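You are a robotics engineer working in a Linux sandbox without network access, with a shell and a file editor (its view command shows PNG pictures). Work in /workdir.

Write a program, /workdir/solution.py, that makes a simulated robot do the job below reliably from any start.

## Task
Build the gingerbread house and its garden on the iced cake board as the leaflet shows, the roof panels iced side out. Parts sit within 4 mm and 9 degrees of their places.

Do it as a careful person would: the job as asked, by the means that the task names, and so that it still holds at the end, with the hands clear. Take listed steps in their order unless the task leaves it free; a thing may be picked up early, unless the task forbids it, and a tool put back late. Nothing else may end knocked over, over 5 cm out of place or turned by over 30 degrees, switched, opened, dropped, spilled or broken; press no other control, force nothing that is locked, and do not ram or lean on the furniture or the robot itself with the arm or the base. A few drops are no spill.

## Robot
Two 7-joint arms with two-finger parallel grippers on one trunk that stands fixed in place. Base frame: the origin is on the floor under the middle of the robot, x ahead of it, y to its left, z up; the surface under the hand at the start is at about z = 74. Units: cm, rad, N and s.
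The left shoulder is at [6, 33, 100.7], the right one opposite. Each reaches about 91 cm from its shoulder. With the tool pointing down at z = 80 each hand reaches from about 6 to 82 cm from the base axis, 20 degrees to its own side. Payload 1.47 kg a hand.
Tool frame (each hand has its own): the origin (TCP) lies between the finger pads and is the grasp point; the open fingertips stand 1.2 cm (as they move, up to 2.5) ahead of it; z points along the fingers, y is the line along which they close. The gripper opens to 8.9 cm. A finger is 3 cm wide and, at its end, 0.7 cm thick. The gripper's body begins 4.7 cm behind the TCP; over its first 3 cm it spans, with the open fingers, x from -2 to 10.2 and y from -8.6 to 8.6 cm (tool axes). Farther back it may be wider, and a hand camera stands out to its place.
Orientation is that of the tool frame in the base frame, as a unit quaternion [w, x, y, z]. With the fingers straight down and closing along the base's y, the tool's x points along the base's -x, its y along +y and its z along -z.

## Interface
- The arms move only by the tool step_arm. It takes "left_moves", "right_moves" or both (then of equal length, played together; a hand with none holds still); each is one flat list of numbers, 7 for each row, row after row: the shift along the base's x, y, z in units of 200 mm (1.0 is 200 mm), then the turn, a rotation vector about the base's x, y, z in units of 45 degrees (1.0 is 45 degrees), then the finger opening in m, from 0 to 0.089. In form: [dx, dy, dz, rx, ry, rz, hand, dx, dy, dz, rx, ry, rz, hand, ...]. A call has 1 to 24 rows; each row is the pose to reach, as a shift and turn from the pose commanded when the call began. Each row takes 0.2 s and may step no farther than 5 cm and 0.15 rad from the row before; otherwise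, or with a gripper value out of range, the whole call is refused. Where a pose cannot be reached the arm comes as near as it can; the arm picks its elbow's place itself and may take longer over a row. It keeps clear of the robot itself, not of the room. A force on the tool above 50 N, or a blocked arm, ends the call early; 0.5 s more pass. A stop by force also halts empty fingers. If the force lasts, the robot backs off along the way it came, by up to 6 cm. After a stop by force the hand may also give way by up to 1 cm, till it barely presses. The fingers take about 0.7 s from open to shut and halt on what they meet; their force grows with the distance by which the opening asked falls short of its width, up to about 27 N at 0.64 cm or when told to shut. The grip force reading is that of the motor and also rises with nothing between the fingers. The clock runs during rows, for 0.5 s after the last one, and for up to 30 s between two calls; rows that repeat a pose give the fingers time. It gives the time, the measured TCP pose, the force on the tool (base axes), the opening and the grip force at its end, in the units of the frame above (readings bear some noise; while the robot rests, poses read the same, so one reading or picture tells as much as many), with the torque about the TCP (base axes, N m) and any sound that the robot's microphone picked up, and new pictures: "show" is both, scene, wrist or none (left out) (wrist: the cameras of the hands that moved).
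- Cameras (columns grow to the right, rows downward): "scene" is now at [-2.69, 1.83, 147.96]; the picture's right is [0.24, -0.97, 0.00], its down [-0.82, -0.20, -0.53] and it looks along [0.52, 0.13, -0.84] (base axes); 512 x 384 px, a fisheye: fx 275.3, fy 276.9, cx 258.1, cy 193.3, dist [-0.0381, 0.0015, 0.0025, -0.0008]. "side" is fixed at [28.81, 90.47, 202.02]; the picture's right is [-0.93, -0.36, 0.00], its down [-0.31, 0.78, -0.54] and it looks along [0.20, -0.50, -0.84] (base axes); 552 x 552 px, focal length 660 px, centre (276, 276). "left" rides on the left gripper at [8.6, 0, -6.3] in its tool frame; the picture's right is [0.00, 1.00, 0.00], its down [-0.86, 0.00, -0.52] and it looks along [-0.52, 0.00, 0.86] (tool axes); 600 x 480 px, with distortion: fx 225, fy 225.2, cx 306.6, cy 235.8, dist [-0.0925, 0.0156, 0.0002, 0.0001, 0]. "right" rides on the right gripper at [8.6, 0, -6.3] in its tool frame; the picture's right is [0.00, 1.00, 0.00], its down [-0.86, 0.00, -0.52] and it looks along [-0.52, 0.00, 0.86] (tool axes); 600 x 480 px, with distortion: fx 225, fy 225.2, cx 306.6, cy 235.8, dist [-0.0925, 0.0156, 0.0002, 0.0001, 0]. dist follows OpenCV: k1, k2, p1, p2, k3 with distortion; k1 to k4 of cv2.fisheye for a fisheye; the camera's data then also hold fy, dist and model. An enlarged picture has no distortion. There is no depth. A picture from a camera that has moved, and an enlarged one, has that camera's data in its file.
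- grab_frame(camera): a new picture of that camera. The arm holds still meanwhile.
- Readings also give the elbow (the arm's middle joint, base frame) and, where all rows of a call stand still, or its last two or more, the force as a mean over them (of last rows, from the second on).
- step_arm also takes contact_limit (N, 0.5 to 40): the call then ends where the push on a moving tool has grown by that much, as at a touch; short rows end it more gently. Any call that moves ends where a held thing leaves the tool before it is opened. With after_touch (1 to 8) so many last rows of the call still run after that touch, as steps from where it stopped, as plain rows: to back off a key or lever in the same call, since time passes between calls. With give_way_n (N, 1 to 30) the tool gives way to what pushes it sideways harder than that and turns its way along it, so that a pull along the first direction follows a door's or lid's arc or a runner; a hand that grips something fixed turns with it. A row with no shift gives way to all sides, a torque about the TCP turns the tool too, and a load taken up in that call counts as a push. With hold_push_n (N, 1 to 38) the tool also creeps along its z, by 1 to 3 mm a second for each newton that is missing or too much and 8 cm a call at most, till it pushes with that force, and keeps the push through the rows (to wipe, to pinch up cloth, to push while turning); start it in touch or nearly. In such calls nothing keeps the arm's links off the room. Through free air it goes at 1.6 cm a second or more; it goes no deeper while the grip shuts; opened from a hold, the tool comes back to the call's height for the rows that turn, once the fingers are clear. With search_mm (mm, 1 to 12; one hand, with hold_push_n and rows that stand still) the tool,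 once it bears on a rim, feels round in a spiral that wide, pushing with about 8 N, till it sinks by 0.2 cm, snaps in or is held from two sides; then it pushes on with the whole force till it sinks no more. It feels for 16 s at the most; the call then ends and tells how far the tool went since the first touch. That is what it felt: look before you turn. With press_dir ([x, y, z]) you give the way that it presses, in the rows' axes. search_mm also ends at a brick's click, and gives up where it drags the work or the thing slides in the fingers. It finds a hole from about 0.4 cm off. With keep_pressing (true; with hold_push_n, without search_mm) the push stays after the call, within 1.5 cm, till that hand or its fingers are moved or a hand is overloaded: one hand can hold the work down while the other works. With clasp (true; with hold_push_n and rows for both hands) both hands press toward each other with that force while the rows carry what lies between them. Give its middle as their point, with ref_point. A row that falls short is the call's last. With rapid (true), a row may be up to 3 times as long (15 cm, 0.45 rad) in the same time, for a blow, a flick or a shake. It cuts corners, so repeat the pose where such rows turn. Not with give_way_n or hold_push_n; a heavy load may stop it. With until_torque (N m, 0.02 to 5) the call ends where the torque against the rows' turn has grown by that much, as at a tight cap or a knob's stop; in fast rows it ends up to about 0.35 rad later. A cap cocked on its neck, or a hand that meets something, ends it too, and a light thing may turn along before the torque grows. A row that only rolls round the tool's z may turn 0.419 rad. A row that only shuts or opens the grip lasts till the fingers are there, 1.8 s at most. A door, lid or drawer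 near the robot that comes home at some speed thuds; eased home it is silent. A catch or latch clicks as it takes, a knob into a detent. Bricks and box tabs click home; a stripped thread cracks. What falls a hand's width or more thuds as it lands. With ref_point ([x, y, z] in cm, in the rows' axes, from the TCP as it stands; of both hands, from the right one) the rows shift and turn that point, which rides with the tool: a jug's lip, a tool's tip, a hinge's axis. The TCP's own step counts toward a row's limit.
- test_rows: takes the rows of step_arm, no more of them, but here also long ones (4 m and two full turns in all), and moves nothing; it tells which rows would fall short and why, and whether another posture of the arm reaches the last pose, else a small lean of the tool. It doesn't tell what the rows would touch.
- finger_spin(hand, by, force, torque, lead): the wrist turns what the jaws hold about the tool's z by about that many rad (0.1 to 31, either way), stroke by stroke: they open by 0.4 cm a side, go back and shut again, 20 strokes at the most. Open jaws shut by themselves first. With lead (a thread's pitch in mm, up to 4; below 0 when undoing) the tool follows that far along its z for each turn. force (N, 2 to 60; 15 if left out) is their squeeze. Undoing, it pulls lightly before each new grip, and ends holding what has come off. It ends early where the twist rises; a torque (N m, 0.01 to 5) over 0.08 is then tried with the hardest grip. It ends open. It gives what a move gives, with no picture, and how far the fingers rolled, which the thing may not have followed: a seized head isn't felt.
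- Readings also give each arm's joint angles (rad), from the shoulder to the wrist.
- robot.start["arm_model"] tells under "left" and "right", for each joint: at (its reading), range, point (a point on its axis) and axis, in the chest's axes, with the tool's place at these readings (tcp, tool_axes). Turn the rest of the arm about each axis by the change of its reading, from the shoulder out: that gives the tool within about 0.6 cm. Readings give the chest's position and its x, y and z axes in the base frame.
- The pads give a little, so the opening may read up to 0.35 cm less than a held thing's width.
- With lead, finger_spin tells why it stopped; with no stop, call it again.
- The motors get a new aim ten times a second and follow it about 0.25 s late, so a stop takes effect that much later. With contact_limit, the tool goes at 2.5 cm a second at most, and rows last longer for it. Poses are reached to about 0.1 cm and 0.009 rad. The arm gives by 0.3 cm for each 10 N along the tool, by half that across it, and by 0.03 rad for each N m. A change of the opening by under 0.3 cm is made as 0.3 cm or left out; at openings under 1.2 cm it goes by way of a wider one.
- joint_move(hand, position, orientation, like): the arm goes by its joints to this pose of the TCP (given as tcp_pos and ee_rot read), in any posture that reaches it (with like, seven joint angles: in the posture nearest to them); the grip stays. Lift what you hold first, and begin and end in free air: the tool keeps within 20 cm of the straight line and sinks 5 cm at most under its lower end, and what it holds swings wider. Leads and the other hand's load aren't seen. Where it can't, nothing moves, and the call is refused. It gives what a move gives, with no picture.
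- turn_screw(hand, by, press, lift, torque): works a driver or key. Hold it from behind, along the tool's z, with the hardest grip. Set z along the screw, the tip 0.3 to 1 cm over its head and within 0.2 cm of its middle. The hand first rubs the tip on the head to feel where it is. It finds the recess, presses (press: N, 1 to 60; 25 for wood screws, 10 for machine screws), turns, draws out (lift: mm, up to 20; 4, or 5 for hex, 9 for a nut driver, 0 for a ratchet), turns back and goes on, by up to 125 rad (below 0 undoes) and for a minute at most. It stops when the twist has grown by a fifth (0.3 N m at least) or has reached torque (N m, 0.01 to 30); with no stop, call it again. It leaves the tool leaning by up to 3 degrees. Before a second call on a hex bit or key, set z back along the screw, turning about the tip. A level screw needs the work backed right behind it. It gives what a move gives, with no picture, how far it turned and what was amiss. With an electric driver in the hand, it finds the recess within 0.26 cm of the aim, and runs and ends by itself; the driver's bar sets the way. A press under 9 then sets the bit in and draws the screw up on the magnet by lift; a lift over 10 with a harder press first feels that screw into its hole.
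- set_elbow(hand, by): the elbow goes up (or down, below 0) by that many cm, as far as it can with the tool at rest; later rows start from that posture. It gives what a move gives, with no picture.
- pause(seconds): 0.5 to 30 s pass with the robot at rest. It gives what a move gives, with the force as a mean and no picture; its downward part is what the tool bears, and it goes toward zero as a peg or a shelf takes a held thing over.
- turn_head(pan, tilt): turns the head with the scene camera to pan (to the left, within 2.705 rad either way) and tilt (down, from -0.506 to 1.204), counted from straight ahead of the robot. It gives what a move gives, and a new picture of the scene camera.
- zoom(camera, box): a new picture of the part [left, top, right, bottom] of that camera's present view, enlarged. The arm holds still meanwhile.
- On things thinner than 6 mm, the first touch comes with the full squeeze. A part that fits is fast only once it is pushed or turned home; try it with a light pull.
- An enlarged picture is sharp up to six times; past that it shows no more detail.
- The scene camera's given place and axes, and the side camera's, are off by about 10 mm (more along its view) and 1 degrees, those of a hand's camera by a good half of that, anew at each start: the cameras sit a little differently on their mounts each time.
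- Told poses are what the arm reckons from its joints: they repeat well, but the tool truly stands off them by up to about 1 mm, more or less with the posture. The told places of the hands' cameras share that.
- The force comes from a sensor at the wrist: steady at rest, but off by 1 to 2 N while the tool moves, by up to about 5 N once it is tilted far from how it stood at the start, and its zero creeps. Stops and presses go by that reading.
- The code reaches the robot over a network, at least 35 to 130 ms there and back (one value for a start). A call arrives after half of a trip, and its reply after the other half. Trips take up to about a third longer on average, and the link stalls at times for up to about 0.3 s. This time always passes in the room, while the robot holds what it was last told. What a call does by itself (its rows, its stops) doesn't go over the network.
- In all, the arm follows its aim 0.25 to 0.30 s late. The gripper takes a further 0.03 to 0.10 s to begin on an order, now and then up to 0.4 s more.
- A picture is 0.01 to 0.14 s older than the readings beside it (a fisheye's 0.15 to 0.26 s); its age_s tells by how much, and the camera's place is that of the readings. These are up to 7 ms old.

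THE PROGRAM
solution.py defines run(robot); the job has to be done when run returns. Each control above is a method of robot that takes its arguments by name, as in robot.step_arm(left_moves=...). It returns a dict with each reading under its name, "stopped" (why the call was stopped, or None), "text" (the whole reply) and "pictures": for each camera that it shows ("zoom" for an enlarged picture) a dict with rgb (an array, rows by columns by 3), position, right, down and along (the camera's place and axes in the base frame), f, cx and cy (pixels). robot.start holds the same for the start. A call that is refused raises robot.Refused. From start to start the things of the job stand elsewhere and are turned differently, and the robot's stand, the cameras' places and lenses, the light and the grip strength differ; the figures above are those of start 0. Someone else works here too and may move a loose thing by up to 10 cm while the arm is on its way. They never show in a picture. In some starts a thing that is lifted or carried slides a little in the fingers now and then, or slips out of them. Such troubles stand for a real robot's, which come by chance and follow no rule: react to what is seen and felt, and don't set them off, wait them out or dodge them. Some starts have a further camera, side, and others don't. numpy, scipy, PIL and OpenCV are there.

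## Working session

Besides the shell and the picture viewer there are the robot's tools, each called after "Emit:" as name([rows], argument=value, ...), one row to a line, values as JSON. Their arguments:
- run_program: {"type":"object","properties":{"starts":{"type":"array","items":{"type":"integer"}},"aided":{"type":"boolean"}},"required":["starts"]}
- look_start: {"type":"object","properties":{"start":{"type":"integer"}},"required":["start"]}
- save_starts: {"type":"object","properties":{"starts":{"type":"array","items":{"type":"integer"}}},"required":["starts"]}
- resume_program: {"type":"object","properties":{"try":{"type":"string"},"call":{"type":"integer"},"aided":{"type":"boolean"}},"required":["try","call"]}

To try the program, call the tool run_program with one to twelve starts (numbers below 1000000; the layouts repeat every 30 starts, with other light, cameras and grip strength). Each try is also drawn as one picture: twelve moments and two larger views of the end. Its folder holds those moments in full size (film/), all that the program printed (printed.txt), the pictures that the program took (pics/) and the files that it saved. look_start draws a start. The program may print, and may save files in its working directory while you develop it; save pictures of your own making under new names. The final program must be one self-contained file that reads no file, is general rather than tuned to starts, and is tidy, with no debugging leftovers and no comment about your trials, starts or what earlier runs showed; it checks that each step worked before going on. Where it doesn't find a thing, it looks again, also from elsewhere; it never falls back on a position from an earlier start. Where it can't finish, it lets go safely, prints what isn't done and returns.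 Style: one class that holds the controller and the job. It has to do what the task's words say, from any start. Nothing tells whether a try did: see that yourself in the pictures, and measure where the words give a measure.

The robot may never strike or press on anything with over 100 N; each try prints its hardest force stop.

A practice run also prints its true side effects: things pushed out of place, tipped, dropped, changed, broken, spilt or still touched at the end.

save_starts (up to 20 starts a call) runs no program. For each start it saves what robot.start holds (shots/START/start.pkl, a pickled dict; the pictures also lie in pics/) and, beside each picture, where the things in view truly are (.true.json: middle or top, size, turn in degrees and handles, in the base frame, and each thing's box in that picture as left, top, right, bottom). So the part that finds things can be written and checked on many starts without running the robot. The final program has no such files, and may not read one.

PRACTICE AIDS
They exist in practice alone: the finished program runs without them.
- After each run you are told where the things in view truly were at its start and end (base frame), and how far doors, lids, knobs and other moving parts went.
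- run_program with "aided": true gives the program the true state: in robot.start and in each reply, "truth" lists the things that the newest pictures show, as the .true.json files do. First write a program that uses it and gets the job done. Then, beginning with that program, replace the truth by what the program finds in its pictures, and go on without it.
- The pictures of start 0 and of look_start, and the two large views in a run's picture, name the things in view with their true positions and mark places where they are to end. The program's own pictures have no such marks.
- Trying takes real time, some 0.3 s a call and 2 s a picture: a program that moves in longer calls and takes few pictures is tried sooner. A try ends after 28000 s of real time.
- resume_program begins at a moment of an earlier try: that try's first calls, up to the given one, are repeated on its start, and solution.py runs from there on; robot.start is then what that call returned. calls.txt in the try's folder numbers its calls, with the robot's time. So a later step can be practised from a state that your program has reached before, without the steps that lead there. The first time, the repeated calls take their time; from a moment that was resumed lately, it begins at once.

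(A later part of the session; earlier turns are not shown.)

```bash
cd /workdir; cat src/f_see.py src/g_ready.py
```

```text
    # ------------------------------------------------------------ seeing

    def new_view(self, hand, picture):
        told = frame(*picture["position"])
        axes = np.array([picture["right"], picture["down"], picture["along"]]).T
        told[:3, :3] = Rotation.from_matrix(axes).as_matrix()
        logs = np.log(cv2.GaussianBlur(picture["rgb"].astype(np.float32), (0, 0), 0.7) + 12)
        gripper = mesh(*sum(hand_solids(self.opening(hand)), []))
        return Record(hand=hand, told=told, camera=told, gripper=gripper, logs=logs,
                      size=logs.shape[1::-1], f=picture["f"], centre=np.array([picture["cx"], picture["cy"]]))

    def snap(self, hand, points=None):
        """A picture from a hand's camera: all that it sees, or enlarged round the given points."""
        lens = hand.lens
        size = np.array(lens["rgb"].shape[1::-1], float)
        low, high = np.zeros(2), size
        if points is not None:
            seen = apply(inv(self.tool(hand) @ CAMERA @ nudge(hand.mount)), points)
            rays = np.clip(seen[:, :2] / np.maximum(seen[:, 2:], 1.0), -1.5, 1.5)
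            r2 = np.sum(rays ** 2, axis=1, keepdims=True)
            pixels = rays * (1 + lens["dist"][0] * r2 + lens["dist"][1] * r2 ** 2) * lens["f"] + (lens["cx"], lens["cy"])
            low, high = np.clip([pixels.min(0) - 8, pixels.max(0) + 8], 0, size)
            span = size * np.clip(np.max((high - low) / size), 0.2, 1)
            low = np.clip((low + high - span) / 2, 0, size - span)
            high = low + span
        box = [int(edge) for edge in (*low, *high)]
        return self.new_view(hand, self.robot.zoom(camera=hand.name, box=box)["pictures"]["zoom"])

    def vantages(self, hand, point, distance, slants, sides):
        """The free tool poses that give a view of a point, the best first.

        The camera stands slanted from the upright towards one of the sides, which count from the shoulder's.
        """
        relief, here = self.relief(), self.tool(hand)
        bearings = heading(hand.shoulder - point) + np.array(sides)
        choices = list(itertools.product(bearings, slants, (0, 6, 12), range(0, 360, 30)))
        poses = np.array([frame(*point, bearing, slant) @ hand_pose(0, 0, distance + more, spin, -18)
                          for bearing, slant, more, spin in choices]) @ frame(*-CAMERA[:3, 3])
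        costs = (self.strain(hand, poses) + np.array(choices) @ (0, 1 / 30, 1 / 3, 0)
                 + Rotation.from_matrix(here[:3, :3].T @ poses[:, :3, :3]).magnitude() / 3)
        for index in np.argsort(costs)[:np.sum(costs < 10)]:
            sight = np.linspace(point, apply(poses[index], CAMERA[:3, 3]), 30)[5:]
            if (self.crowding(hand, raised(poses[index], -2), hand.gap, relief) == 0
                    and self.headroom(relief.exact, sight) > 0):
                yield poses[index]

    def all_round(self, hand, point, distance, slants, count, spin=0):
        """Some vantages that differ as much as the arm likes: in the camera's side, and with spin in its turn too."""
        poses = list(self.vantages(hand, point, distance, slants, range(0, 360, 45)))
        if not poses:
            return []
        poses = np.array(poses)
        ways = (poses @ CAMERA)[:, :3, 3] - point
        marks = np.hstack([2 * unit(ways), spin * poses[:, :3, 0]])
        costs = self.strain(hand, poses) / 2 + norm(ways, axis=1) / 30 + np.arange(len(poses)) / len(poses) / 5
        chosen = [0]
        while len(chosen) < count:
            chosen.append(np.argmax(norm(marks[:, None] - marks[chosen], axis=-1).min(1) - costs))
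        return sorted(poses[np.unique(chosen)], key=lambda pose: self.wrist(hand, pose).twist)

    def circle(self, hand, point, radius, distance, slants, count):
        """Pictures of what lies round a point from several sides. Near the board they are tied to it."""
        views, boards = [], []
        for pose in self.all_round(hand, point, distance, slants, count):
            views.append(self.look_from(hand, pose, point, radius))
            if self.carrier_at(point) is self.board and self.track(self.board, wide := self.snap(hand)):
                views[-1].camera = wide.camera
            boards.append(self.board.local)
        for view, board in zip(views, boards):
            view.camera = self.board.local @ inv(board) @ view.camera
        return views

    def look_from(self, hand, pose, point, radius):
        """A picture of what lies round a point, with the hand at a pose."""
        if pose is None:
            raise Trouble(f"the {hand.name} hand gets no view of a place")
        self.travel(hand, pose, rest=2)
        return self.snap(hand, point + radius * grid((-1, 1), (-1, 1), (0,)))

    def look_at(self, hand, point, radius, distance):
        """A picture of what lies round a point: from the shoulder's side, or else from any."""
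        poses = (pose for sides in ([0], range(45, 360, 45))
                 for pose in self.vantages(hand, point, distance, (10, 25, 40, 55), sides))
        return self.look_from(hand, next(poses, None), point, radius)

    @staticmethod
    def eye(view):
        """Takes the base frame to the camera's."""
        return inv(view.camera @ nudge(view.hand.mount))

    def draw(self, view):
        """The scene as it should look: a list of its bodies, inverse depths, and the body at each pixel."""
        eye = self.eye(view)
        bodies = [Record(thing=thing, shape=shape, colour=colour, pose=eye @ self.pose(thing, view))
                  for thing in self.known() for shape, colour in thing.bodies]
        bodies.append(Record(thing=None, shape=view.gripper, colour=None, pose=eye @ view.camera @ inv(CAMERA)))
        near, owner = render(view, [(body.shape, body.pose) for body in bodies])
        owner[cv2.dilate(np.uint8(owner == len(bodies) - 1), np.ones((7, 7))) > 0] = len(bodies) - 1
        return bodies, near, owner

    def edge_marks(self, view, thing, reach):
        """Where the outlines of a thing should show, and where the picture has them."""
        bodies, near, owner = self.draw(view)
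        colours = chroma(np.array([COLOURS.get(body.colour, np.full(3, np.nan)) for body in bodies]
                                  + [COLOURS["table"]]))
        to_thing = inv(self.eye(view) @ self.pose(thing, view))
        marks = [np.zeros((0, 9))]
        for index, body in enumerate(bodies[:-1]):
            rides = body.thing.on is thing and thing is not self.board
            if not (body.thing is thing or rides) or body.colour == "icing":
                continue
            points, outward = outline_points(view, body.shape, body.pose)
            points = apply(body.pose, points)
            pixels = project(view, points)
            within, beyond, farther = (sample(owner, pixels + d * outward, cv2.INTER_NEAREST) for d in (-1.5, 2, 3.5))
            contrast = colours[index] - colours[beyond]
            depth = 1 / np.maximum(sample(near, pixels - 1.5 * outward, cv2.INTER_NEAREST), 1e-6)
            shows = (inside(view, pixels, 5) & (within == index) & (beyond == farther)
                     & (depth > points[:, 2] - 1.5) & (norm(contrast, axis=1) > 0.1))
            if shows.any():
                points, outward, pixels = points[shows], outward[shows], pixels[shows]
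                scale = view.f / np.median(points[:, 2])
                offset, strength = find_edges(view, pixels, outward, contrast[shows], int(max(2, reach * scale)))
                marks.append(np.column_stack([apply(to_thing, points), outward, pixels + offset[:, None] * outward,
                                              strength, np.full(len(points), scale)]))
        marks = np.vstack(marks)
        return Record(view=view, points=marks[:, :3], outward=marks[:, 3:5], found=marks[:, 5:7],
                      clear=marks[:, 7] > 0.3, scale=marks[:, 8])

    def fit(self, thing, views, slack, reach):
        """Moves a thing till its outlines lie on the pictures' edges; gives the share that does.

        slack is how far it may move along and about its own axes, reach how far off an edge is looked for.
        """
        carrier, start = self.pose(thing) @ inv(thing.local), thing.local
        slack = np.r_[0.5, slack] + 1e-4
        x = np.zeros(len(slack))

        def misses(x, marks):
            pixels = project(marks.view, apply(self.eye(marks.view) @ carrier @ start @ nudge(x[1:]), marks.points))
            return dot(pixels - marks.found, marks.outward) + x[0]

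        while True:
            sets = [self.edge_marks(view, thing, reach) for view in views]
            scales = np.concatenate([marks.scale for marks in sets])
            if len(scales) < 12:
                return 0.0
            x = solve(lambda x: np.concatenate([misses(x, marks)[marks.clear] for marks in sets]),
                      x, slack, max(0.6, 0.2 * reach * np.median(scales)))
            thing.local = start @ nudge(x[1:])
            if reach < 0.13:
                break
            reach *= 0.6
        errors = np.concatenate([np.where(marks.clear, np.abs(misses(x, marks)), np.inf) for marks in sets])
        return np.mean(errors < np.maximum(1.0, 0.05 * scales))

    def fit_plate(self, plate, view, reach):
        """Fits a plate that lies on the table. What it seems off in height and tilt is put down to the view."""
        view.camera = view.told
        support = self.fit(plate, [view], (2, 2, 0.5 * reach, 0.5 * reach, 0.5 * reach, 5), reach)
        fitted, plate.local = plate.local, level(plate.local, TABLE)
        view.camera = plate.local @ inv(fitted) @ view.told
        return support

    # ------------------------------------------------------------ searching

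    def overview(self, hand, x, y):
        """A wide picture from high above a point of the table, never twice from quite the same place."""
        x, y = (x, y) + self.chance.uniform(-2, 2, 2)
        outward = np.array([x, y]) - hand.shoulder[:2]
        lean = np.interp(norm(outward), (45, 65), (-5, -25))
        self.travel(hand, self.within_reach(hand, hand_pose(x, y, 103, 180 + heading(outward), lean)), rest=1)
        view = self.snap(hand)
        self.take_tint(view)
        return view

    def take_tint(self, view):
        """The table's colour in this camera: that of the bluer half of what lies in the work area."""
        pixels = project(view, apply(self.eye(view), grid(np.arange(30, 85), np.arange(-38, 60), (TABLE,))))
        logs = sample(view.logs, pixels[inside(view, pixels) & (pixels[:, 1] < view.centre[1] + 0.2 * view.f)])
        blueness = logs[:, 2] - logs[:, 0]
        view.hand.tint = np.median(logs[blueness > np.percentile(blueness, 80) - 0.06], axis=0)
        view.tint = view.hand.tint

    def spread_out(self, view, image, points):
        """An image laid on points of the room; nan where the camera does not see them."""
        seen = apply(self.eye(view), points)
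        pixels = project(view, seen)
        if not hasattr(view, "fingers"):
            _, owner = render(view, [(view.gripper, self.eye(view) @ view.camera @ inv(CAMERA))])
            view.fingers = cv2.dilate(np.uint8(owner == 0), disc(12))
        shows = inside(view, pixels) & (seen[..., 2] > 5) & (sample(view.fingers, pixels, cv2.INTER_NEAREST) == 0)
        return np.where(shows, sample(image, pixels), np.nan)

    def landmarks(self, plate):
        """Groups of points by which a plate is known, each with its colour."""
        half = plate.bodies[0][0].verts.max(0)
        flat = grid(*(np.arange(-h - 1.25, h + 1.5, 0.5) for h in half[:2]))
        out = np.max(np.abs(flat) - half[:2], axis=1)
        groups = [("table", np.insert(flat[out > 0.5], 2, 0, axis=1)),
                  (plate.bodies[0][1], np.insert(flat[(out < -0.5) & (out > -2)], 2, half[2], axis=1))]
        if plate is self.board:
            rails = skin(plate.bodies[1][0])
            apart = np.array([norm(rails[:, :2] - point, axis=1).min() for point in flat])
            groups += [("table", rails), ("icing", np.insert(flat[(out < -2) & (apart > 1)], 2, half[2], axis=1))]
        for colour in ("brown", "green"):
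            points = [apply(part.local, skin(shape)) for part in self.parts if part.on is plate
                      for shape, its in part.bodies if its == colour]
            if points:
                points = np.vstack(points)
                groups.append((colour, points[points[:, 2] > half[2] + 1.2]))
        pick = np.random.default_rng(0)
        return [(colour, points[pick.permutation(len(points))[:110]]) for colour, points in groups]

    def search_plate(self, plate, views):
        """Finds a plate anywhere in wide pictures. Gives the share of its outlines that fit."""
        names = ["table", "icing", "rack", "brown", "green"]
        looks = [likeness(view.logs - view.tint, names) for view in views]
        floor = plan_points(2)

        @functools.cache
        def layer(colour, height):
            stack = np.array([self.spread_out(view, look[..., names.index(colour)].copy(), floor + (0, 0, height))
                              for view, look in zip(views, looks)])
            mean = (np.nansum(stack, axis=0) + 0.03) / (np.sum(np.isfinite(stack), axis=0) + 0.1)
            return np.pad(np.float32(mean), 50)

        groups, peaks = self.landmarks(plate), []
        rows, columns = floor.shape[:2]
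        for yaw in range(0, 360, 4):
            score = np.zeros((rows // 2, columns // 2), np.float32)
            for colour, points in groups:
                total = np.zeros_like(score)
                for x, y, z in apply(frame(yaw=yaw), points):
                    row, column = 50 - round(2 * y), 50 + round(2 * x)
                    total += layer(colour, 1.5 * round(z / 1.5))[row:row + rows:2, column:column + columns:2]
                score += total / len(points)
            row, column = np.unravel_index(np.argmax(score), score.shape)
            peaks.append((score[row, column], frame(*floor[2 * row, 2 * column], yaw)))
        best = max(peaks, key=lambda peak: peak[0])[1]
        turned = max((peak for peak in peaks if peak[1][:3, 0] @ best[:3, 0] < 0), key=lambda peak: peak[0])[1]
        results = []
        for guess in (best, turned):
            plate.local = guess
            view = max(views, key=lambda view: len(self.edge_marks(view, plate, 0.1).points))
            results.append((self.fit_plate(plate, view, 2.0), plate.local, view, view.camera))
            view.camera = view.told
        support, plate.local, view, view.camera = max(results, key=lambda result: result[0])
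        return support

    def map_table(self, views):
        """Marks on the plan where the table is, and where the leaflet or a wall may stand."""
        floor = plan_points()
        blueness = np.fmax.reduce([self.spread_out(view, (view.logs - view.tint) @ np.float32([-1, 0, 1]), floor)
                                   for view in views])
        bare = cv2.morphologyEx(np.uint8(blueness > -0.18), cv2.MORPH_OPEN, disc(4))
        _, labels, stats, _ = cv2.connectedComponentsWithStats(bare)
        sure = np.uint8((labels == 1 + np.argmax(stats[1:, cv2.CC_STAT_AREA])) & (blueness > -0.1))
        hull = cv2.convexHull(cv2.findNonZero(cv2.morphologyEx(sure, cv2.MORPH_OPEN, disc(2.5 / CELL))))
        self.table, self.barred = cv2.fillConvexPoly(np.zeros_like(sure), hull, 1) > 0, None
        covered = cv2.dilate(np.uint8(self.relief().exact > TABLE + 0.2), disc(3 / CELL))
        unknown = cv2.morphologyEx(np.uint8((bare == 0) & (covered == 0)), cv2.MORPH_OPEN, disc(3 / CELL))
        low, high = floor[self.table].min(0) - 13, floor[self.table].max(0) + 13
        beyond = np.any((floor < low) | (floor > high), axis=-1) & (floor[..., 0] > 25)
        self.barred = (unknown > 0) & (floor[..., 0] > 82) & self.table | beyond

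    @staticmethod
    def coloured(view, colour):
        """The pixels that have a colour. Warm light turns the hue of green and purple more than that of the rest."""
        tones, wanted = chroma(view.logs - view.hand.tint), chroma(COLOURS[colour])
        strength = tones @ np.float32(unit(wanted))
        purity = 0.9 if colour in ("green", "purple") else 0.975
        return (strength > 0.45 * norm(wanted)) & (strength > purity * norm(tones, axis=-1))

    def coverage(self, part, views):
        """The share of the pixels where a part should show that have its colour."""
        found = wanted = 20
        for view in views:
            bodies, _, owner = self.draw(view)
            mine = owner == next(index for index, body in enumerate(bodies) if body.thing is part)
            found, wanted = found + np.sum(self.coloured(view, part.bodies[0][1]) & mine), wanted + np.sum(mine)
        return found / wanted

    def stains(self, view, part):
        """The pixels of a part's colour, those of them that nothing known explains, and the known inverse depths."""
        colour = part.bodies[0][1]
        bodies, near, owner = self.draw(view)
        similar = [None] + [name for name, logs in COLOURS.items() if name not in ("icing", "rack")
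                            and unit(chroma(logs)) @ unit(chroma(COLOURS[colour])) > (0.9 if part.soft else 0.92)]
        alike = [index for index, body in enumerate(bodies) if body.thing is not part and body.colour in similar]
        eye = inv(self.eye(view))
        brush = disc(min(0.45 * view.f / (eye[2, 3] - TABLE), 12))
        every = np.uint8(self.coloured(view, colour))
        if not part.soft:
            every = cv2.morphologyEx(every, cv2.MORPH_CLOSE, brush)
        return every, every & (cv2.dilate(np.uint8(np.isin(owner, alike)), brush) == 0), near

    def blobs(self, view, part):
        """Where unexplained patches of a part's colour and size lie on the table, the likeliest first."""
        eye = inv(self.eye(view))
        _, _, stats, middles = cv2.connectedComponentsWithStats(self.stains(view, part)[1])
        found = []
        for pixels, middle in zip(stats[1:, cv2.CC_STAT_AREA], middles[1:]):
            ray = np.r_[(middle - view.centre) / view.f, 1]
            way, floor = eye[:3, :3] @ ray, TABLE
            for _ in range(2):
                depth = (floor + 0.8 - eye[2, 3]) / min(way[2], -1e-3)
                point = eye[:3, 3] + depth * way
                floor = self.floor_at(point)
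            area = pixels * (depth / view.f) ** 2 / norm(ray)
            if (pixels > 10 and 1.0 < area < 2 * part.area
                    and sample(np.uint8(self.table & ~self.barred), on_plan(point[None]), cv2.INTER_NEAREST)[0]):
                found.append((abs(area - part.area), point))
        return [point for _, point in sorted(found, key=lambda entry: entry[0])]

    # ------------------------------------------------------------ getting ready

    def calibrate(self, hand):
        """Finds how the camera sits on its hand, from views of the board with the hand turned about."""
        point, sightings, worst = apply(self.board.local, (0, 0, ICING)), [], np.inf
        for pose in self.all_round(hand, point, 20, (5, 25, 40, 50), 5, spin=1):
            view = self.look_from(hand, pose, point, 15)
            if self.track(self.board, view):
                sightings.append((view.told, self.eye(view) @ self.board.local))
                worst = self.reconcile(hand, sightings)
        if len(sightings) < 3 or worst > 8:
            raise Trouble(f"the {hand.name} camera's views of the board do not agree")

    def reconcile(self, hand, sightings):
        """Fits the camera's mount and the board's place to pairs of a told camera pose and the board as seen.

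        Gives the worst miss, in units of what the arm is usually off.
        """
        def misses(x):
            board = self.board.local @ frame(*x[6:8], yaw=x[8])
            return np.concatenate([x[:6] / 0.6, *(six_of(inv(board) @ told @ nudge(x[:6]) @ seen) / np.repeat([0.05, 0.15], 3)
                                                  for told, seen in sightings)])

        best = least_squares(misses, np.r_[hand.mount, 0, 0, 0])
        hand.mount, self.board.local = best.x[:6], self.board.local @ frame(*best.x[6:8], yaw=best.x[8])
        return np.abs(best.fun).max()

    def track(self, plate, view):
        """Fits a plate to a new picture, and searches the picture if it is not where it was."""
        before, results = plate.local, []
        view.tint = view.hand.tint
        for reach in (0.6, 2.0, None):
            plate.local = before
            support = self.fit_plate(plate, view, reach) if reach else self.search_plate(plate, [view])
            if support > (0.7 if plate is self.board else 0.5):
                return True
            results.append((support, plate.local, view.camera))
        _, plate.local, view.camera = best = max([(0.5, before, view.told), *results], key=lambda result: result[0])
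        return best[0] > 0.5

    def inspect(self, plate, hand):
        """Looks a plate up, from farther off if it is not where it was."""
        for distance, radius in ((24, 17), (34, 34)):
            if self.track(plate, self.look_at(hand, raised(plate.local, 2)[:3, 3], radius, distance)):
                return
        raise Trouble(f"the {plate.name} is not to be seen")

    def confirm(self, plate, hand):
        """A picture from where the hand is, which must show the plate about where it was."""
        before, view = plate.local, self.snap(hand)
        if not self.track(plate, view):
            self.inspect(plate, hand)
        elif np.abs(apply(inv(before) @ plate.local, plate.bodies[0][0].verts) - plate.bodies[0][0].verts).max() < 1.5:
            return view
        raise Trouble(f"the {plate.name} has moved")

    def survey(self):
        """Finds the table, the board, the racks and the gumdrops."""
        for hand in self.hands:
            hand.mount = np.zeros(6)
            self.fold(hand, hand.rest)
        self.grip(self.left, 0)
        self.strength = np.clip(self.grip_force(self.left), 12, 30)
        log("   strength", self.strength)
        for hand in self.hands:
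            hand.gap = 8.9
        views = [self.overview(hand, x, y) for hand, spots in ((self.right, ((45, -20), (66, -18))),
                                                               (self.left, ((45, 28), (66, 24)))) for x, y in spots]
        for plate in self.plates:
            if self.search_plate(plate, views) < 0.35:
                raise Trouble(f"the {plate.name} is not to be found")
        self.map_table(views)
        for rack in self.plates[1:]:
            self.calibrate(rack.hand)
            self.inspect(rack, rack.hand)
        self.map_table(views)
        for gumdrop in (part for part in self.parts if part.soft):
            seen = [point for view in views for point in self.blobs(view, gumdrop)]
            if seen:
                point = max(seen, key=lambda point: sum(norm(point - other) < 2 for other in seen))
                self.attach(gumdrop, self.carrier_at(point), self.rest_poses(point)[0][0])
            else:
                self.find(gumdrop)
```

```bash
cd /workdir; cat src/h_layout.py src/j_panels.py
```

```text
    # ------------------------------------------------------------ bringing the plates within reach

    def strays(self):
        """The parts that stand or lie on the table itself."""
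        return [part for part in self.parts if part.on is None and part.local is not None]

    def corners(self, thing):
        """The outline of a plate on the table, or of a square round a part."""
        if any(thing is plate for plate in self.plates):
            return apply(thing.local, thing.bodies[0][0].verts)[:, :2]
        return self.middle(thing)[:2] + (thing.size / 2 + 0.3) * grid((-1, 1), (-1, 1))

    def apart(self, a, b, offsets):
        """The gap between the outlines of two things, with b shifted by the offsets."""
        axes = np.array([(np.cos(turn), np.sin(turn)) for thing in (a, b)
                         for turn in np.radians(heading(self.pose(thing)[:3, 0]) + np.arange(0, 360, 90))])
        gaps = (self.corners(b) @ axes.T).min(0) - (self.corners(a) @ axes.T).max(0)
        return np.max(gaps + offsets[..., :2] @ axes.T, axis=-1)

    def passes(self, a, b, start, end, margin=1.5):
        """Whether b gets by a on its way from one offset to another."""
        start, end = np.broadcast_arrays(start, end)
        least = min(margin, self.apart(a, b, np.zeros(2)) - 0.2)
        return self.apart(a, b, np.linspace(start, end, 14)).min(0) > least

    def effort(self, plate, shifts):
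        """For each shift of a plate, how hard the work at it would be, and the shift itself."""
        far = norm(shifts, axis=1)
        total = 0.35 * far + 3 * (far > 0)
        for part in self.parts:
            if part.done or plate is not self.board and (part.rack is not plate or part.loose):
                continue
            spots, lift = (self.places(part), part.entry + 2) if plate is self.board else ([part.home], 8)
            hands, spots = (self.hands, [part.place]) if part.soft else ([part.rack.hand], spots)
            total += np.min([cost + sum(self.strain(hand, shifted(raised(plate.local @ spot @ grasp, up), shifts))
                                        for up in (0, lift)) / 2
                             for hand in hands for spot in spots for cost, grasp in self.grasps(part)], axis=0)
        room = cv2.erode(np.uint8(self.table & ~self.barred), disc(1.5 / CELL))
        on_table = sample(room, on_plan(self.corners(plate) + shifts[:, None, :2]), cv2.INTER_NEAREST).all(1)
        total[~on_table & (far > 0)] = np.inf
        for stray in self.strays():
            total += (30 if stray.stuck else 3) * ~self.passes(stray, plate, 0, shifts)
        return total

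    def plan_layout(self):
        """The shifts, in their order, that bring every part and place within easy reach."""
        shifts = grid(np.arange(-36, 10, 1.5), np.arange(-30, 30.1, 1.5), (0,))
        efforts = [self.effort(plate, shifts) for plate in self.plates]
        best, plan = np.inf, None
        for index in np.argsort(efforts[0])[:250]:
            total, moves, board = efforts[0][index], [(self.board, shifts[index])], shifts[index]
            if total + efforts[1].min() + efforts[2].min() >= best:
                break
            for rack, effort in zip(self.plates[1:], efforts[1:]):
                before = self.passes(self.board, rack, 0, shifts) & self.passes(self.board, rack, shifts, shifts - board)
                after = self.passes(self.board, rack, 0, -board) & self.passes(self.board, rack, -board, shifts - board)
                tight = np.maximum(5 - self.apart(self.board, rack, shifts - board), 0) ** 2 / 5
                costs = np.where(before | after, effort + tight, np.inf)
                choice = np.argmin(costs)
                total += costs[choice]
                moves.insert(len(moves) if after[choice] else 0, (rack, shifts[choice]))
            (first, one), (second, other) = (move for move in moves if move[0] is not self.board)
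            if total < best and self.passes(first, second, 0, -one) and self.passes(first, second, -one, other - one):
                best, plan = total, moves
        if plan is None:
            raise Trouble("the board and the racks cannot be brought within reach")
        return [(plate, shift) for plate, shift in plan if shift.any()]

    def arrange(self):
        """Draws the board and the racks within easy reach, after clearing parts out of their way."""
        self.release()
        plan = self.plan_layout()
        log("   layout", [(plate.name, shift) for plate, shift in plan])
        swept = np.zeros(PLAN.size[::-1], np.uint8)
        for plate, shift in plan:
            outline = on_plan(np.vstack([self.corners(plate), self.corners(plate) + shift[:2]]))
            cv2.fillConvexPoly(swept, cv2.convexHull(np.int32(outline)), 1)
        for plate, shift in plan:
            for stray in self.strays():
                if not (stray.stuck or self.passes(stray, plate, 0, shift)):
                    self.find(stray)
                    self.ferry(stray, swept > 0)
            self.drawn.append((plate, plate.local[:3, 3]))
            self.slide(plate, plate.local[:3, 3] + shift)

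    def put_back(self):
        """Slides the board and the racks back to where they stood, as far as their ways are free."""
        while self.drawn:
            plate, origin = self.drawn[-1]
            others = [other for other in self.plates + self.strays() if other is not plate]
            for share in (1, 0.8, 0.6):
                shift = share * (origin - plate.local[:3, 3])
                if all(self.passes(other, plate, 0, shift, 0.3) for other in others):
                    self.slide(plate, plate.local[:3, 3] + shift)
                    break
            self.drawn.pop()

    def slide(self, plate, goal):
        """Pinches a pair of a plate's rails and draws the plate to a point of the table."""
        for _ in range(4):
            shift = (goal - plate.local[:3, 3]) * (1, 1, 0)
            if norm(shift) < 1.0:
                return
            hand, pinch = self.choose_pinch(plate, shift)
            hand.gap = 3.2
            self.travel(hand, raised(plate.local @ pinch, 7), rest=2)
            before = plate.local
            if not self.track(plate, self.snap(hand)):
                self.inspect(plate, hand)
            if norm((plate.local - before)[:3, 3]) > 1.0:
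                continue
            start = plate.local @ pinch
            self.glide(hand, raised(start, 7), raised(start, 5))
            if not self.feel(hand, raised(start, 0.3), 6, 0.3):
                self.feel(hand, raised(start, -0.35), 3, 0.08)
            log("   pinch", self.tool(hand)[2, 3] - start[2, 3], self.state[hand.name + "_contact_force"])
            if self.tool(hand)[2, 3] < start[2, 3] + 0.1 and 1.2 < self.grip(hand, 0) < 1.9:
                self.attach(plate, hand)
                self.lift(hand, 0.2)
                if plate is self.board and any(part.done for part in self.parts):
                    self.glide(hand, shifted(self.tool(hand), shift), stride=2.5)   # a slow pull rattles the roof
                else:
                    self.feel(hand, shifted(self.tool(hand), shift), 20, 0.5)
                log("   slid", self.state[hand.name + "_contact_force"], self.tool(hand)[2, 3] - start[2, 3])
                self.lift(hand, -0.2)
                self.attach(plate, None)
            self.grip(hand, 2.8)
            self.lift(hand, 7, rest=2)
            if not self.track(plate, self.snap(hand)):
                self.inspect(plate, hand)
        raise Trouble(f"the {plate.name} does not slide")

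    def choose_pinch(self, plate, shift):
        """The hand and its pose, in the plate's frame, for a pull that runs near the plate's middle."""
        relief, options = self.relief(), []
        for part in self.parts:
            if part.name not in ("wall", "fence", "man", "roof panel") or plate is not self.board and part.rack is not plate:
                continue
            if plate is self.board and part.name == "roof panel":
                continue
            spot, spare = part.place if plate is self.board else part.home, part.foot / 2 - 1.5
            spare = min(spare, 1.2) if plate is self.board else spare
            for along, turn, hand in itertools.product((-spare, -spare / 2, 0, spare / 2, spare), (0, 180), self.hands):
                pinch = spot @ hand_pose(along, 0, 2.68, turn)
                pose = plate.local @ pinch
                lever = abs(np.cross(unit(shift), pose[:3, 3] - plate.local[:3, 3])[2])
                way = shifted(pose, np.outer((0, 0.5, 1, 0, 1), shift) + np.outer((0, 0, 0, 7, 7), (0, 0, 1)))
                twists = self.wrist(hand, way).twist
                cost = lever / 3 + self.strain(hand, way).max() + 0.3 * (hand is not self.busy)
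                if cost < np.inf and np.ptp(twists) < 90:
                    options.append((cost + self.crowding(hand, pose, 3.2, relief) / 2, hand, pinch))
        cost, hand, pinch = min(options, key=lambda option: option[0], default=(np.inf, None, None))
        if cost == np.inf:
            raise Trouble(f"no hold on the {plate.name}")
        return hand, pinch


    # ------------------------------------------------------------ choosing how to hold a part

    @staticmethod
    def grasps(part):
        """The tool's poses, in a part's frame, with which the part can go into its place; each with its cost."""
        if part.soft:
            lean = 30 if part.place[1, 3] > -6 else 0     # away from the house, if that is close
            return [(0, hand_pose(0, 0, WAIST, turn, lean) @ frame(z=-2.3)) for turn in (75, 90, 105)]
        if part.name == "candy stick":
            return [(abs(x) / 2 + 5 * up, hand_pose(x, 0, part.grip + up, turn))
                    for turn in (0, 180) for x in (0, -2, 2, -4, 4) for up in (0, 0.15)]
        leans = (0,) if part.name == "roof panel" else (0, -12, 12, -24, 24)
        return [((lean / 12) ** 2, hand_pose(0, 0, part.grip, turn, lean)) for turn in (0, 180) for lean in leans]

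    def holds(self, part):
        """All ways to hold a panel or the stick: by its faces from any side, or edge to edge."""
        holds = [Record(cost=cost, grasp=grasp, gap=3.0, width=part.width) for cost, grasp in self.grasps(part)]
        middle = part.cloud.mean(0)
        for turn, lean, overlap in itertools.product((0, 180), range(0, 360, 15), (3.2, 2.0)):
            aimed = hand_pose(*middle, turn, lean)
            rim = apply(inv(aimed), part.bodies[0][0].verts)[:, 2].min()
            holds.append(Record(cost=3.7 - overlap, grasp=aimed @ frame(z=rim + overlap - 2.5), gap=3.0, width=part.width))
        for (height, across, width, gap), face, turn, lean in itertools.product(
                part.spans, (0, 180), (0, 180), (-55, -45, -30, 30, 45, 55)):
            corner = frame(z=height, yaw=face, roll=90) @ hand_pose(0, 0, 0.08 - THICK / 2, across + turn, lean)
            grasp = corner @ frame(x=-1.5 * np.sign(lean), z=-fingertip(width))
            holds.append(Record(cost=1.5, grasp=grasp, gap=gap, width=width))
        return holds

    @staticmethod
    def places(part):
        """Where on the board a part is let go. A roof panel stands steeper then, to leave the finger room."""
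        if part.name == "roof panel":
            return [part.place @ frame(y=THICK / 2, z=0.13, roll=11) @ frame(y=-THICK / 2)]
        return [raised(part.place, 0.55 * (part.name == "candy stick")) @ frame(yaw=yaw)
                for yaw in range(0, 360, 15 if part.soft else 180)]

    def choose_place(self, hand, part, grasp, relief):
        """The cost of putting a part down with a grasp, and which way round that is done best."""
        options = []
        for place in self.places(part):
            pose = self.board.local @ place @ grasp
            cost = self.strain(hand, pose) + self.strain(hand, raised(pose, part.entry + 1))
            if cost < np.inf and part.soft:
                cost += self.crowding(hand, raised(pose, 0.3), 2.6, relief)
            elif cost < np.inf:
                cost += self.crowding(hand, pose, 2.0, relief, part.name not in ON_RIDGE)
            options.append((cost, place))
        return min(options, key=lambda option: option[0])

    def plan_placing(self, part):
        """The best way to take a part as it stands and bring it straight to its place."""
        if part.soft:
            return self.plan_gumdrop(part, (self.board.local @ part.place)[None, :3, 3], part.entry + 0.05, (0,))
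        hand, relief, best = part.rack.hand, self.relief(part), Record(cost=np.inf)
        for cost, grasp in self.grasps(part):
            pose = self.pose(part) @ grasp
            cost += self.strain(hand, pose) + self.strain(hand, raised(pose, 6)) + self.crowding(hand, pose, 3.0, relief)
            if cost < best.cost and pose[2, 2] < -0.6:
                onward, place = self.choose_place(hand, part, grasp, relief)
                twists = self.wrist(hand, np.array([self.tool(hand), pose, self.board.local @ place @ grasp])).twist
                cost += onward + np.abs(np.diff(twists)).sum() / 400
                if cost < best.cost:
                    best = Record(cost=cost, hand=hand, grasp=grasp, gap=3.0, width=part.width,
                                  place=self.board.local @ place)
        return best

    def free_table(self, part, near, avoid=None):
        """How much room there is at each point of the plan, and some roomy points near a given one."""
        bare = self.table & (self.relief(part).exact < TABLE + 0.2) & (True if avoid is None else ~avoid)
        room = cv2.distanceTransform(np.uint8(bare), cv2.DIST_L2, 3) * CELL
        points, space = plan_points(8).reshape(-1, 3), room[::8, ::8].ravel()
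        costs = norm((points - near)[:, :2], axis=1) + 3 * np.maximum(part.size / 2 + 2 - space, 0)
        order = np.argsort(costs)
        return Record(room=room, points=points[order[space[order] > 4.5][:360:7]])

    @staticmethod
    def laid_out(part, attitude, free):
        """A panel or the stick in an attitude on each of the free points, in all turns that leave room round it."""
        places = shifted(TURNS @ attitude, free.points[:, None]).reshape(-1, 4, 4)
        points = part.cloud @ places[:, :3, :3].mT + places[:, None, :3, 3]
        return places[sample(free.room, on_plan(points), cv2.INTER_NEAREST).min(1) > 2.5]

    def free_hands(self, point):
        """The hands that hold nothing, the one that is handier for a point first."""
        hands = [hand for hand in self.hands if self.load(hand) is None]
        return sorted(hands, key=lambda hand: norm(point - hand.shoulder) - 12 * (hand is self.busy))

    def easiest(self, hand, poses, gap, relief, extra=0):
        """The cost of the best of many tool poses, and that pose."""
        poses = poses.reshape(-1, 4, 4)
        costs = self.strain(hand, poses) + self.strain(hand, raised(poses, 6)) + extra
        best, choice = np.inf, None
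        for index in np.argsort(costs)[:48]:
            if costs[index] < best:
                cost = costs[index] + self.crowding(hand, raised(poses[index], 0.1), gap, relief)
                if cost < best:
                    best, choice = cost, poses[index]
        return best, choice

    def plan_gumdrop(self, gumdrop, points, rim, tilts):
        """The best way to take a gumdrop and stand it on one of some points.

        The fingertips stay over a rim there. Let go at one of the tilts, it rocks back upright.
        Without tilts it is only moved, and put down as it lay.
        """
        pose, relief = self.pose(gumdrop), self.relief(gumdrop)
        waist = apply(pose, (0, 0, WAIST))
        up = pose[:3, 2] if tilts else np.array([0.0, 0.0, 1.0])
        facings = [TURNS] if up[2] > 0.98 else [frame(yaw=heading(up) + yaw)[None] for yaw in (0, 180)]
        best = Record(cost=np.inf)
        for facing, lean, tilt, offset in itertools.product(facings, range(-60, 49, 6), tilts or [0], (0, -0.55, 0.55, -1.1, 1.1)):
            axis = (facing[0] @ hand_pose(0, 0, 0, 0, lean))[:3, :3].T @ up
            upright = lean if len(facing) > 1 else np.degrees(np.arctan2(-axis[0], -axis[2]))
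            onward = upright - np.sign(upright) * tilt
            height = WAIST * np.cos(np.radians(tilt)) + 0.9 * np.sin(np.radians(tilt)) + 0.16 * (not tilts)
            leans = np.radians([lean, onward])
            rooms = np.array([waist[2] - self.floor_at(waist) - 0.1 - gumdrop.entry * (gumdrop.on is self.board), height - rim])
            depth = np.min((rooms - 1.5 * np.abs(np.sin(leans)) + offset * np.sin(leans)) / np.cos(leans))
            cost = np.sum(leans ** 2) * 2 + (tilt / 20) ** 2 + offset ** 2 / 3 + (max(0.5 - depth, 0) / 0.2) ** 2
            if abs(onward) > 62 or depth < 0.1 or cost > best.cost:
                continue
            pad = frame(-offset, 0, depth - 2.5)
            for hand in self.free_hands(waist):
                there, take = self.easiest(hand, shifted(facing @ hand_pose(0, 0, 0, 0, lean) @ pad, waist), 3.0, relief)
                if cost + there < best.cost:
                    goals = shifted(TURNS @ hand_pose(0, 0, height, 0, onward) @ pad, points[:, None])
                    back, goal = self.easiest(hand, goals, 2.6, relief)
                    total = cost + there + back + 0.3 * (hand is not self.busy)
                    if total < best.cost:
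                        place = goal @ inv(take) @ pose
                        best = Record(cost=total, hand=hand, grasp=inv(pose) @ take, gap=3.0, width=gumdrop.width,
                                      place=place, onward=back, rest=level(place, TABLE) if tilts else place)
        return best

    def access(self, places, hands, relief, holds):
        """For each of many places of a part, the cost of getting at it there with one of some holds."""
        ways = list(itertools.product(hands, holds))
        if not ways or not len(places):
            return np.inf
        strains = np.array([self.strain(hand, places @ hold.grasp) for hand, hold in ways])
        costs = np.full(len(places), np.inf)
        for index in np.argsort(strains.min(0))[:300]:
            way = strains[:, index].argmin()
            hand, hold = ways[way]
            pose = raised(places[index] @ hold.grasp, 0.1)
            costs[index] = strains[way, index] + self.crowding(hand, pose, hold.gap, relief)
        return costs

    def plan_turning(self, part, free):
        """The best way to bring a panel or the stick onto the free table: upright, on its side or flat.

        It is put down so that a hand gets at it for the next step.
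        """
        def downward(attitude, hold):
            return -attitude[2, :3] @ hold.grasp[:3, 2]

        def suits(attitude, hold):
            return downward(attitude, hold) > 0.55 and apply(attitude @ hold.grasp, hand_skin(hold.gap)[0])[:, 2].min() > -0.05

        def resting(attitude):
            corners = apply(attitude, part.bodies[0][0].verts)
            return shifted(attitude, -np.r_[corners.mean(0)[:2], corners[:, 2].min()])

        pose, relief, holds, best = self.pose(part), self.relief(part), self.holds(part), Record(cost=np.inf)
        attitudes = [(int(pitch % 180 > 0), resting(frame(pitch=pitch))) for pitch in part.stands]
        attitudes += [(2, resting(frame(roll=roll))) for roll in (-90, 90) if part.spans]
        for rank, attitude in attitudes:
            if best.cost < 30 * rank:
                break
            places = self.laid_out(part, attitude, free)
            suited = [hold for hold in holds if suits(attitude, hold)]
            if rank:
                onward = [hold for hold in suited if any(suits(aim, hold) for better, aim in attitudes if better < rank)]
            else:
                onward = [hold for hold in suited if downward(attitude, hold) > 0.99]
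            extra = self.access(places, self.hands if rank else [part.rack.hand], relief, onward)
            for hold, hand in itertools.product(suited, self.free_hands(pose[:3, 3])):
                steep = np.array([downward(pose, hold), downward(attitude, hold)])
                cost = 30 * rank + hold.cost + 4 * np.sum((1 - steep) ** 2) + 0.3 * (hand is not self.busy)
                if steep[0] > 0.55 and cost < best.cost:
                    cost += self.easiest(hand, pose @ hold.grasp, hold.gap, relief)[0]
                    if cost < best.cost:
                        back, goal = self.easiest(hand, places @ hold.grasp, hold.gap, relief, extra)
                        if cost + back < best.cost:
                            place = goal @ inv(hold.grasp)
                            best = Record(cost=cost + back, hand=hand, grasp=hold.grasp, gap=hold.gap, width=hold.width,
                                          place=place, rest=place)
        return best
```

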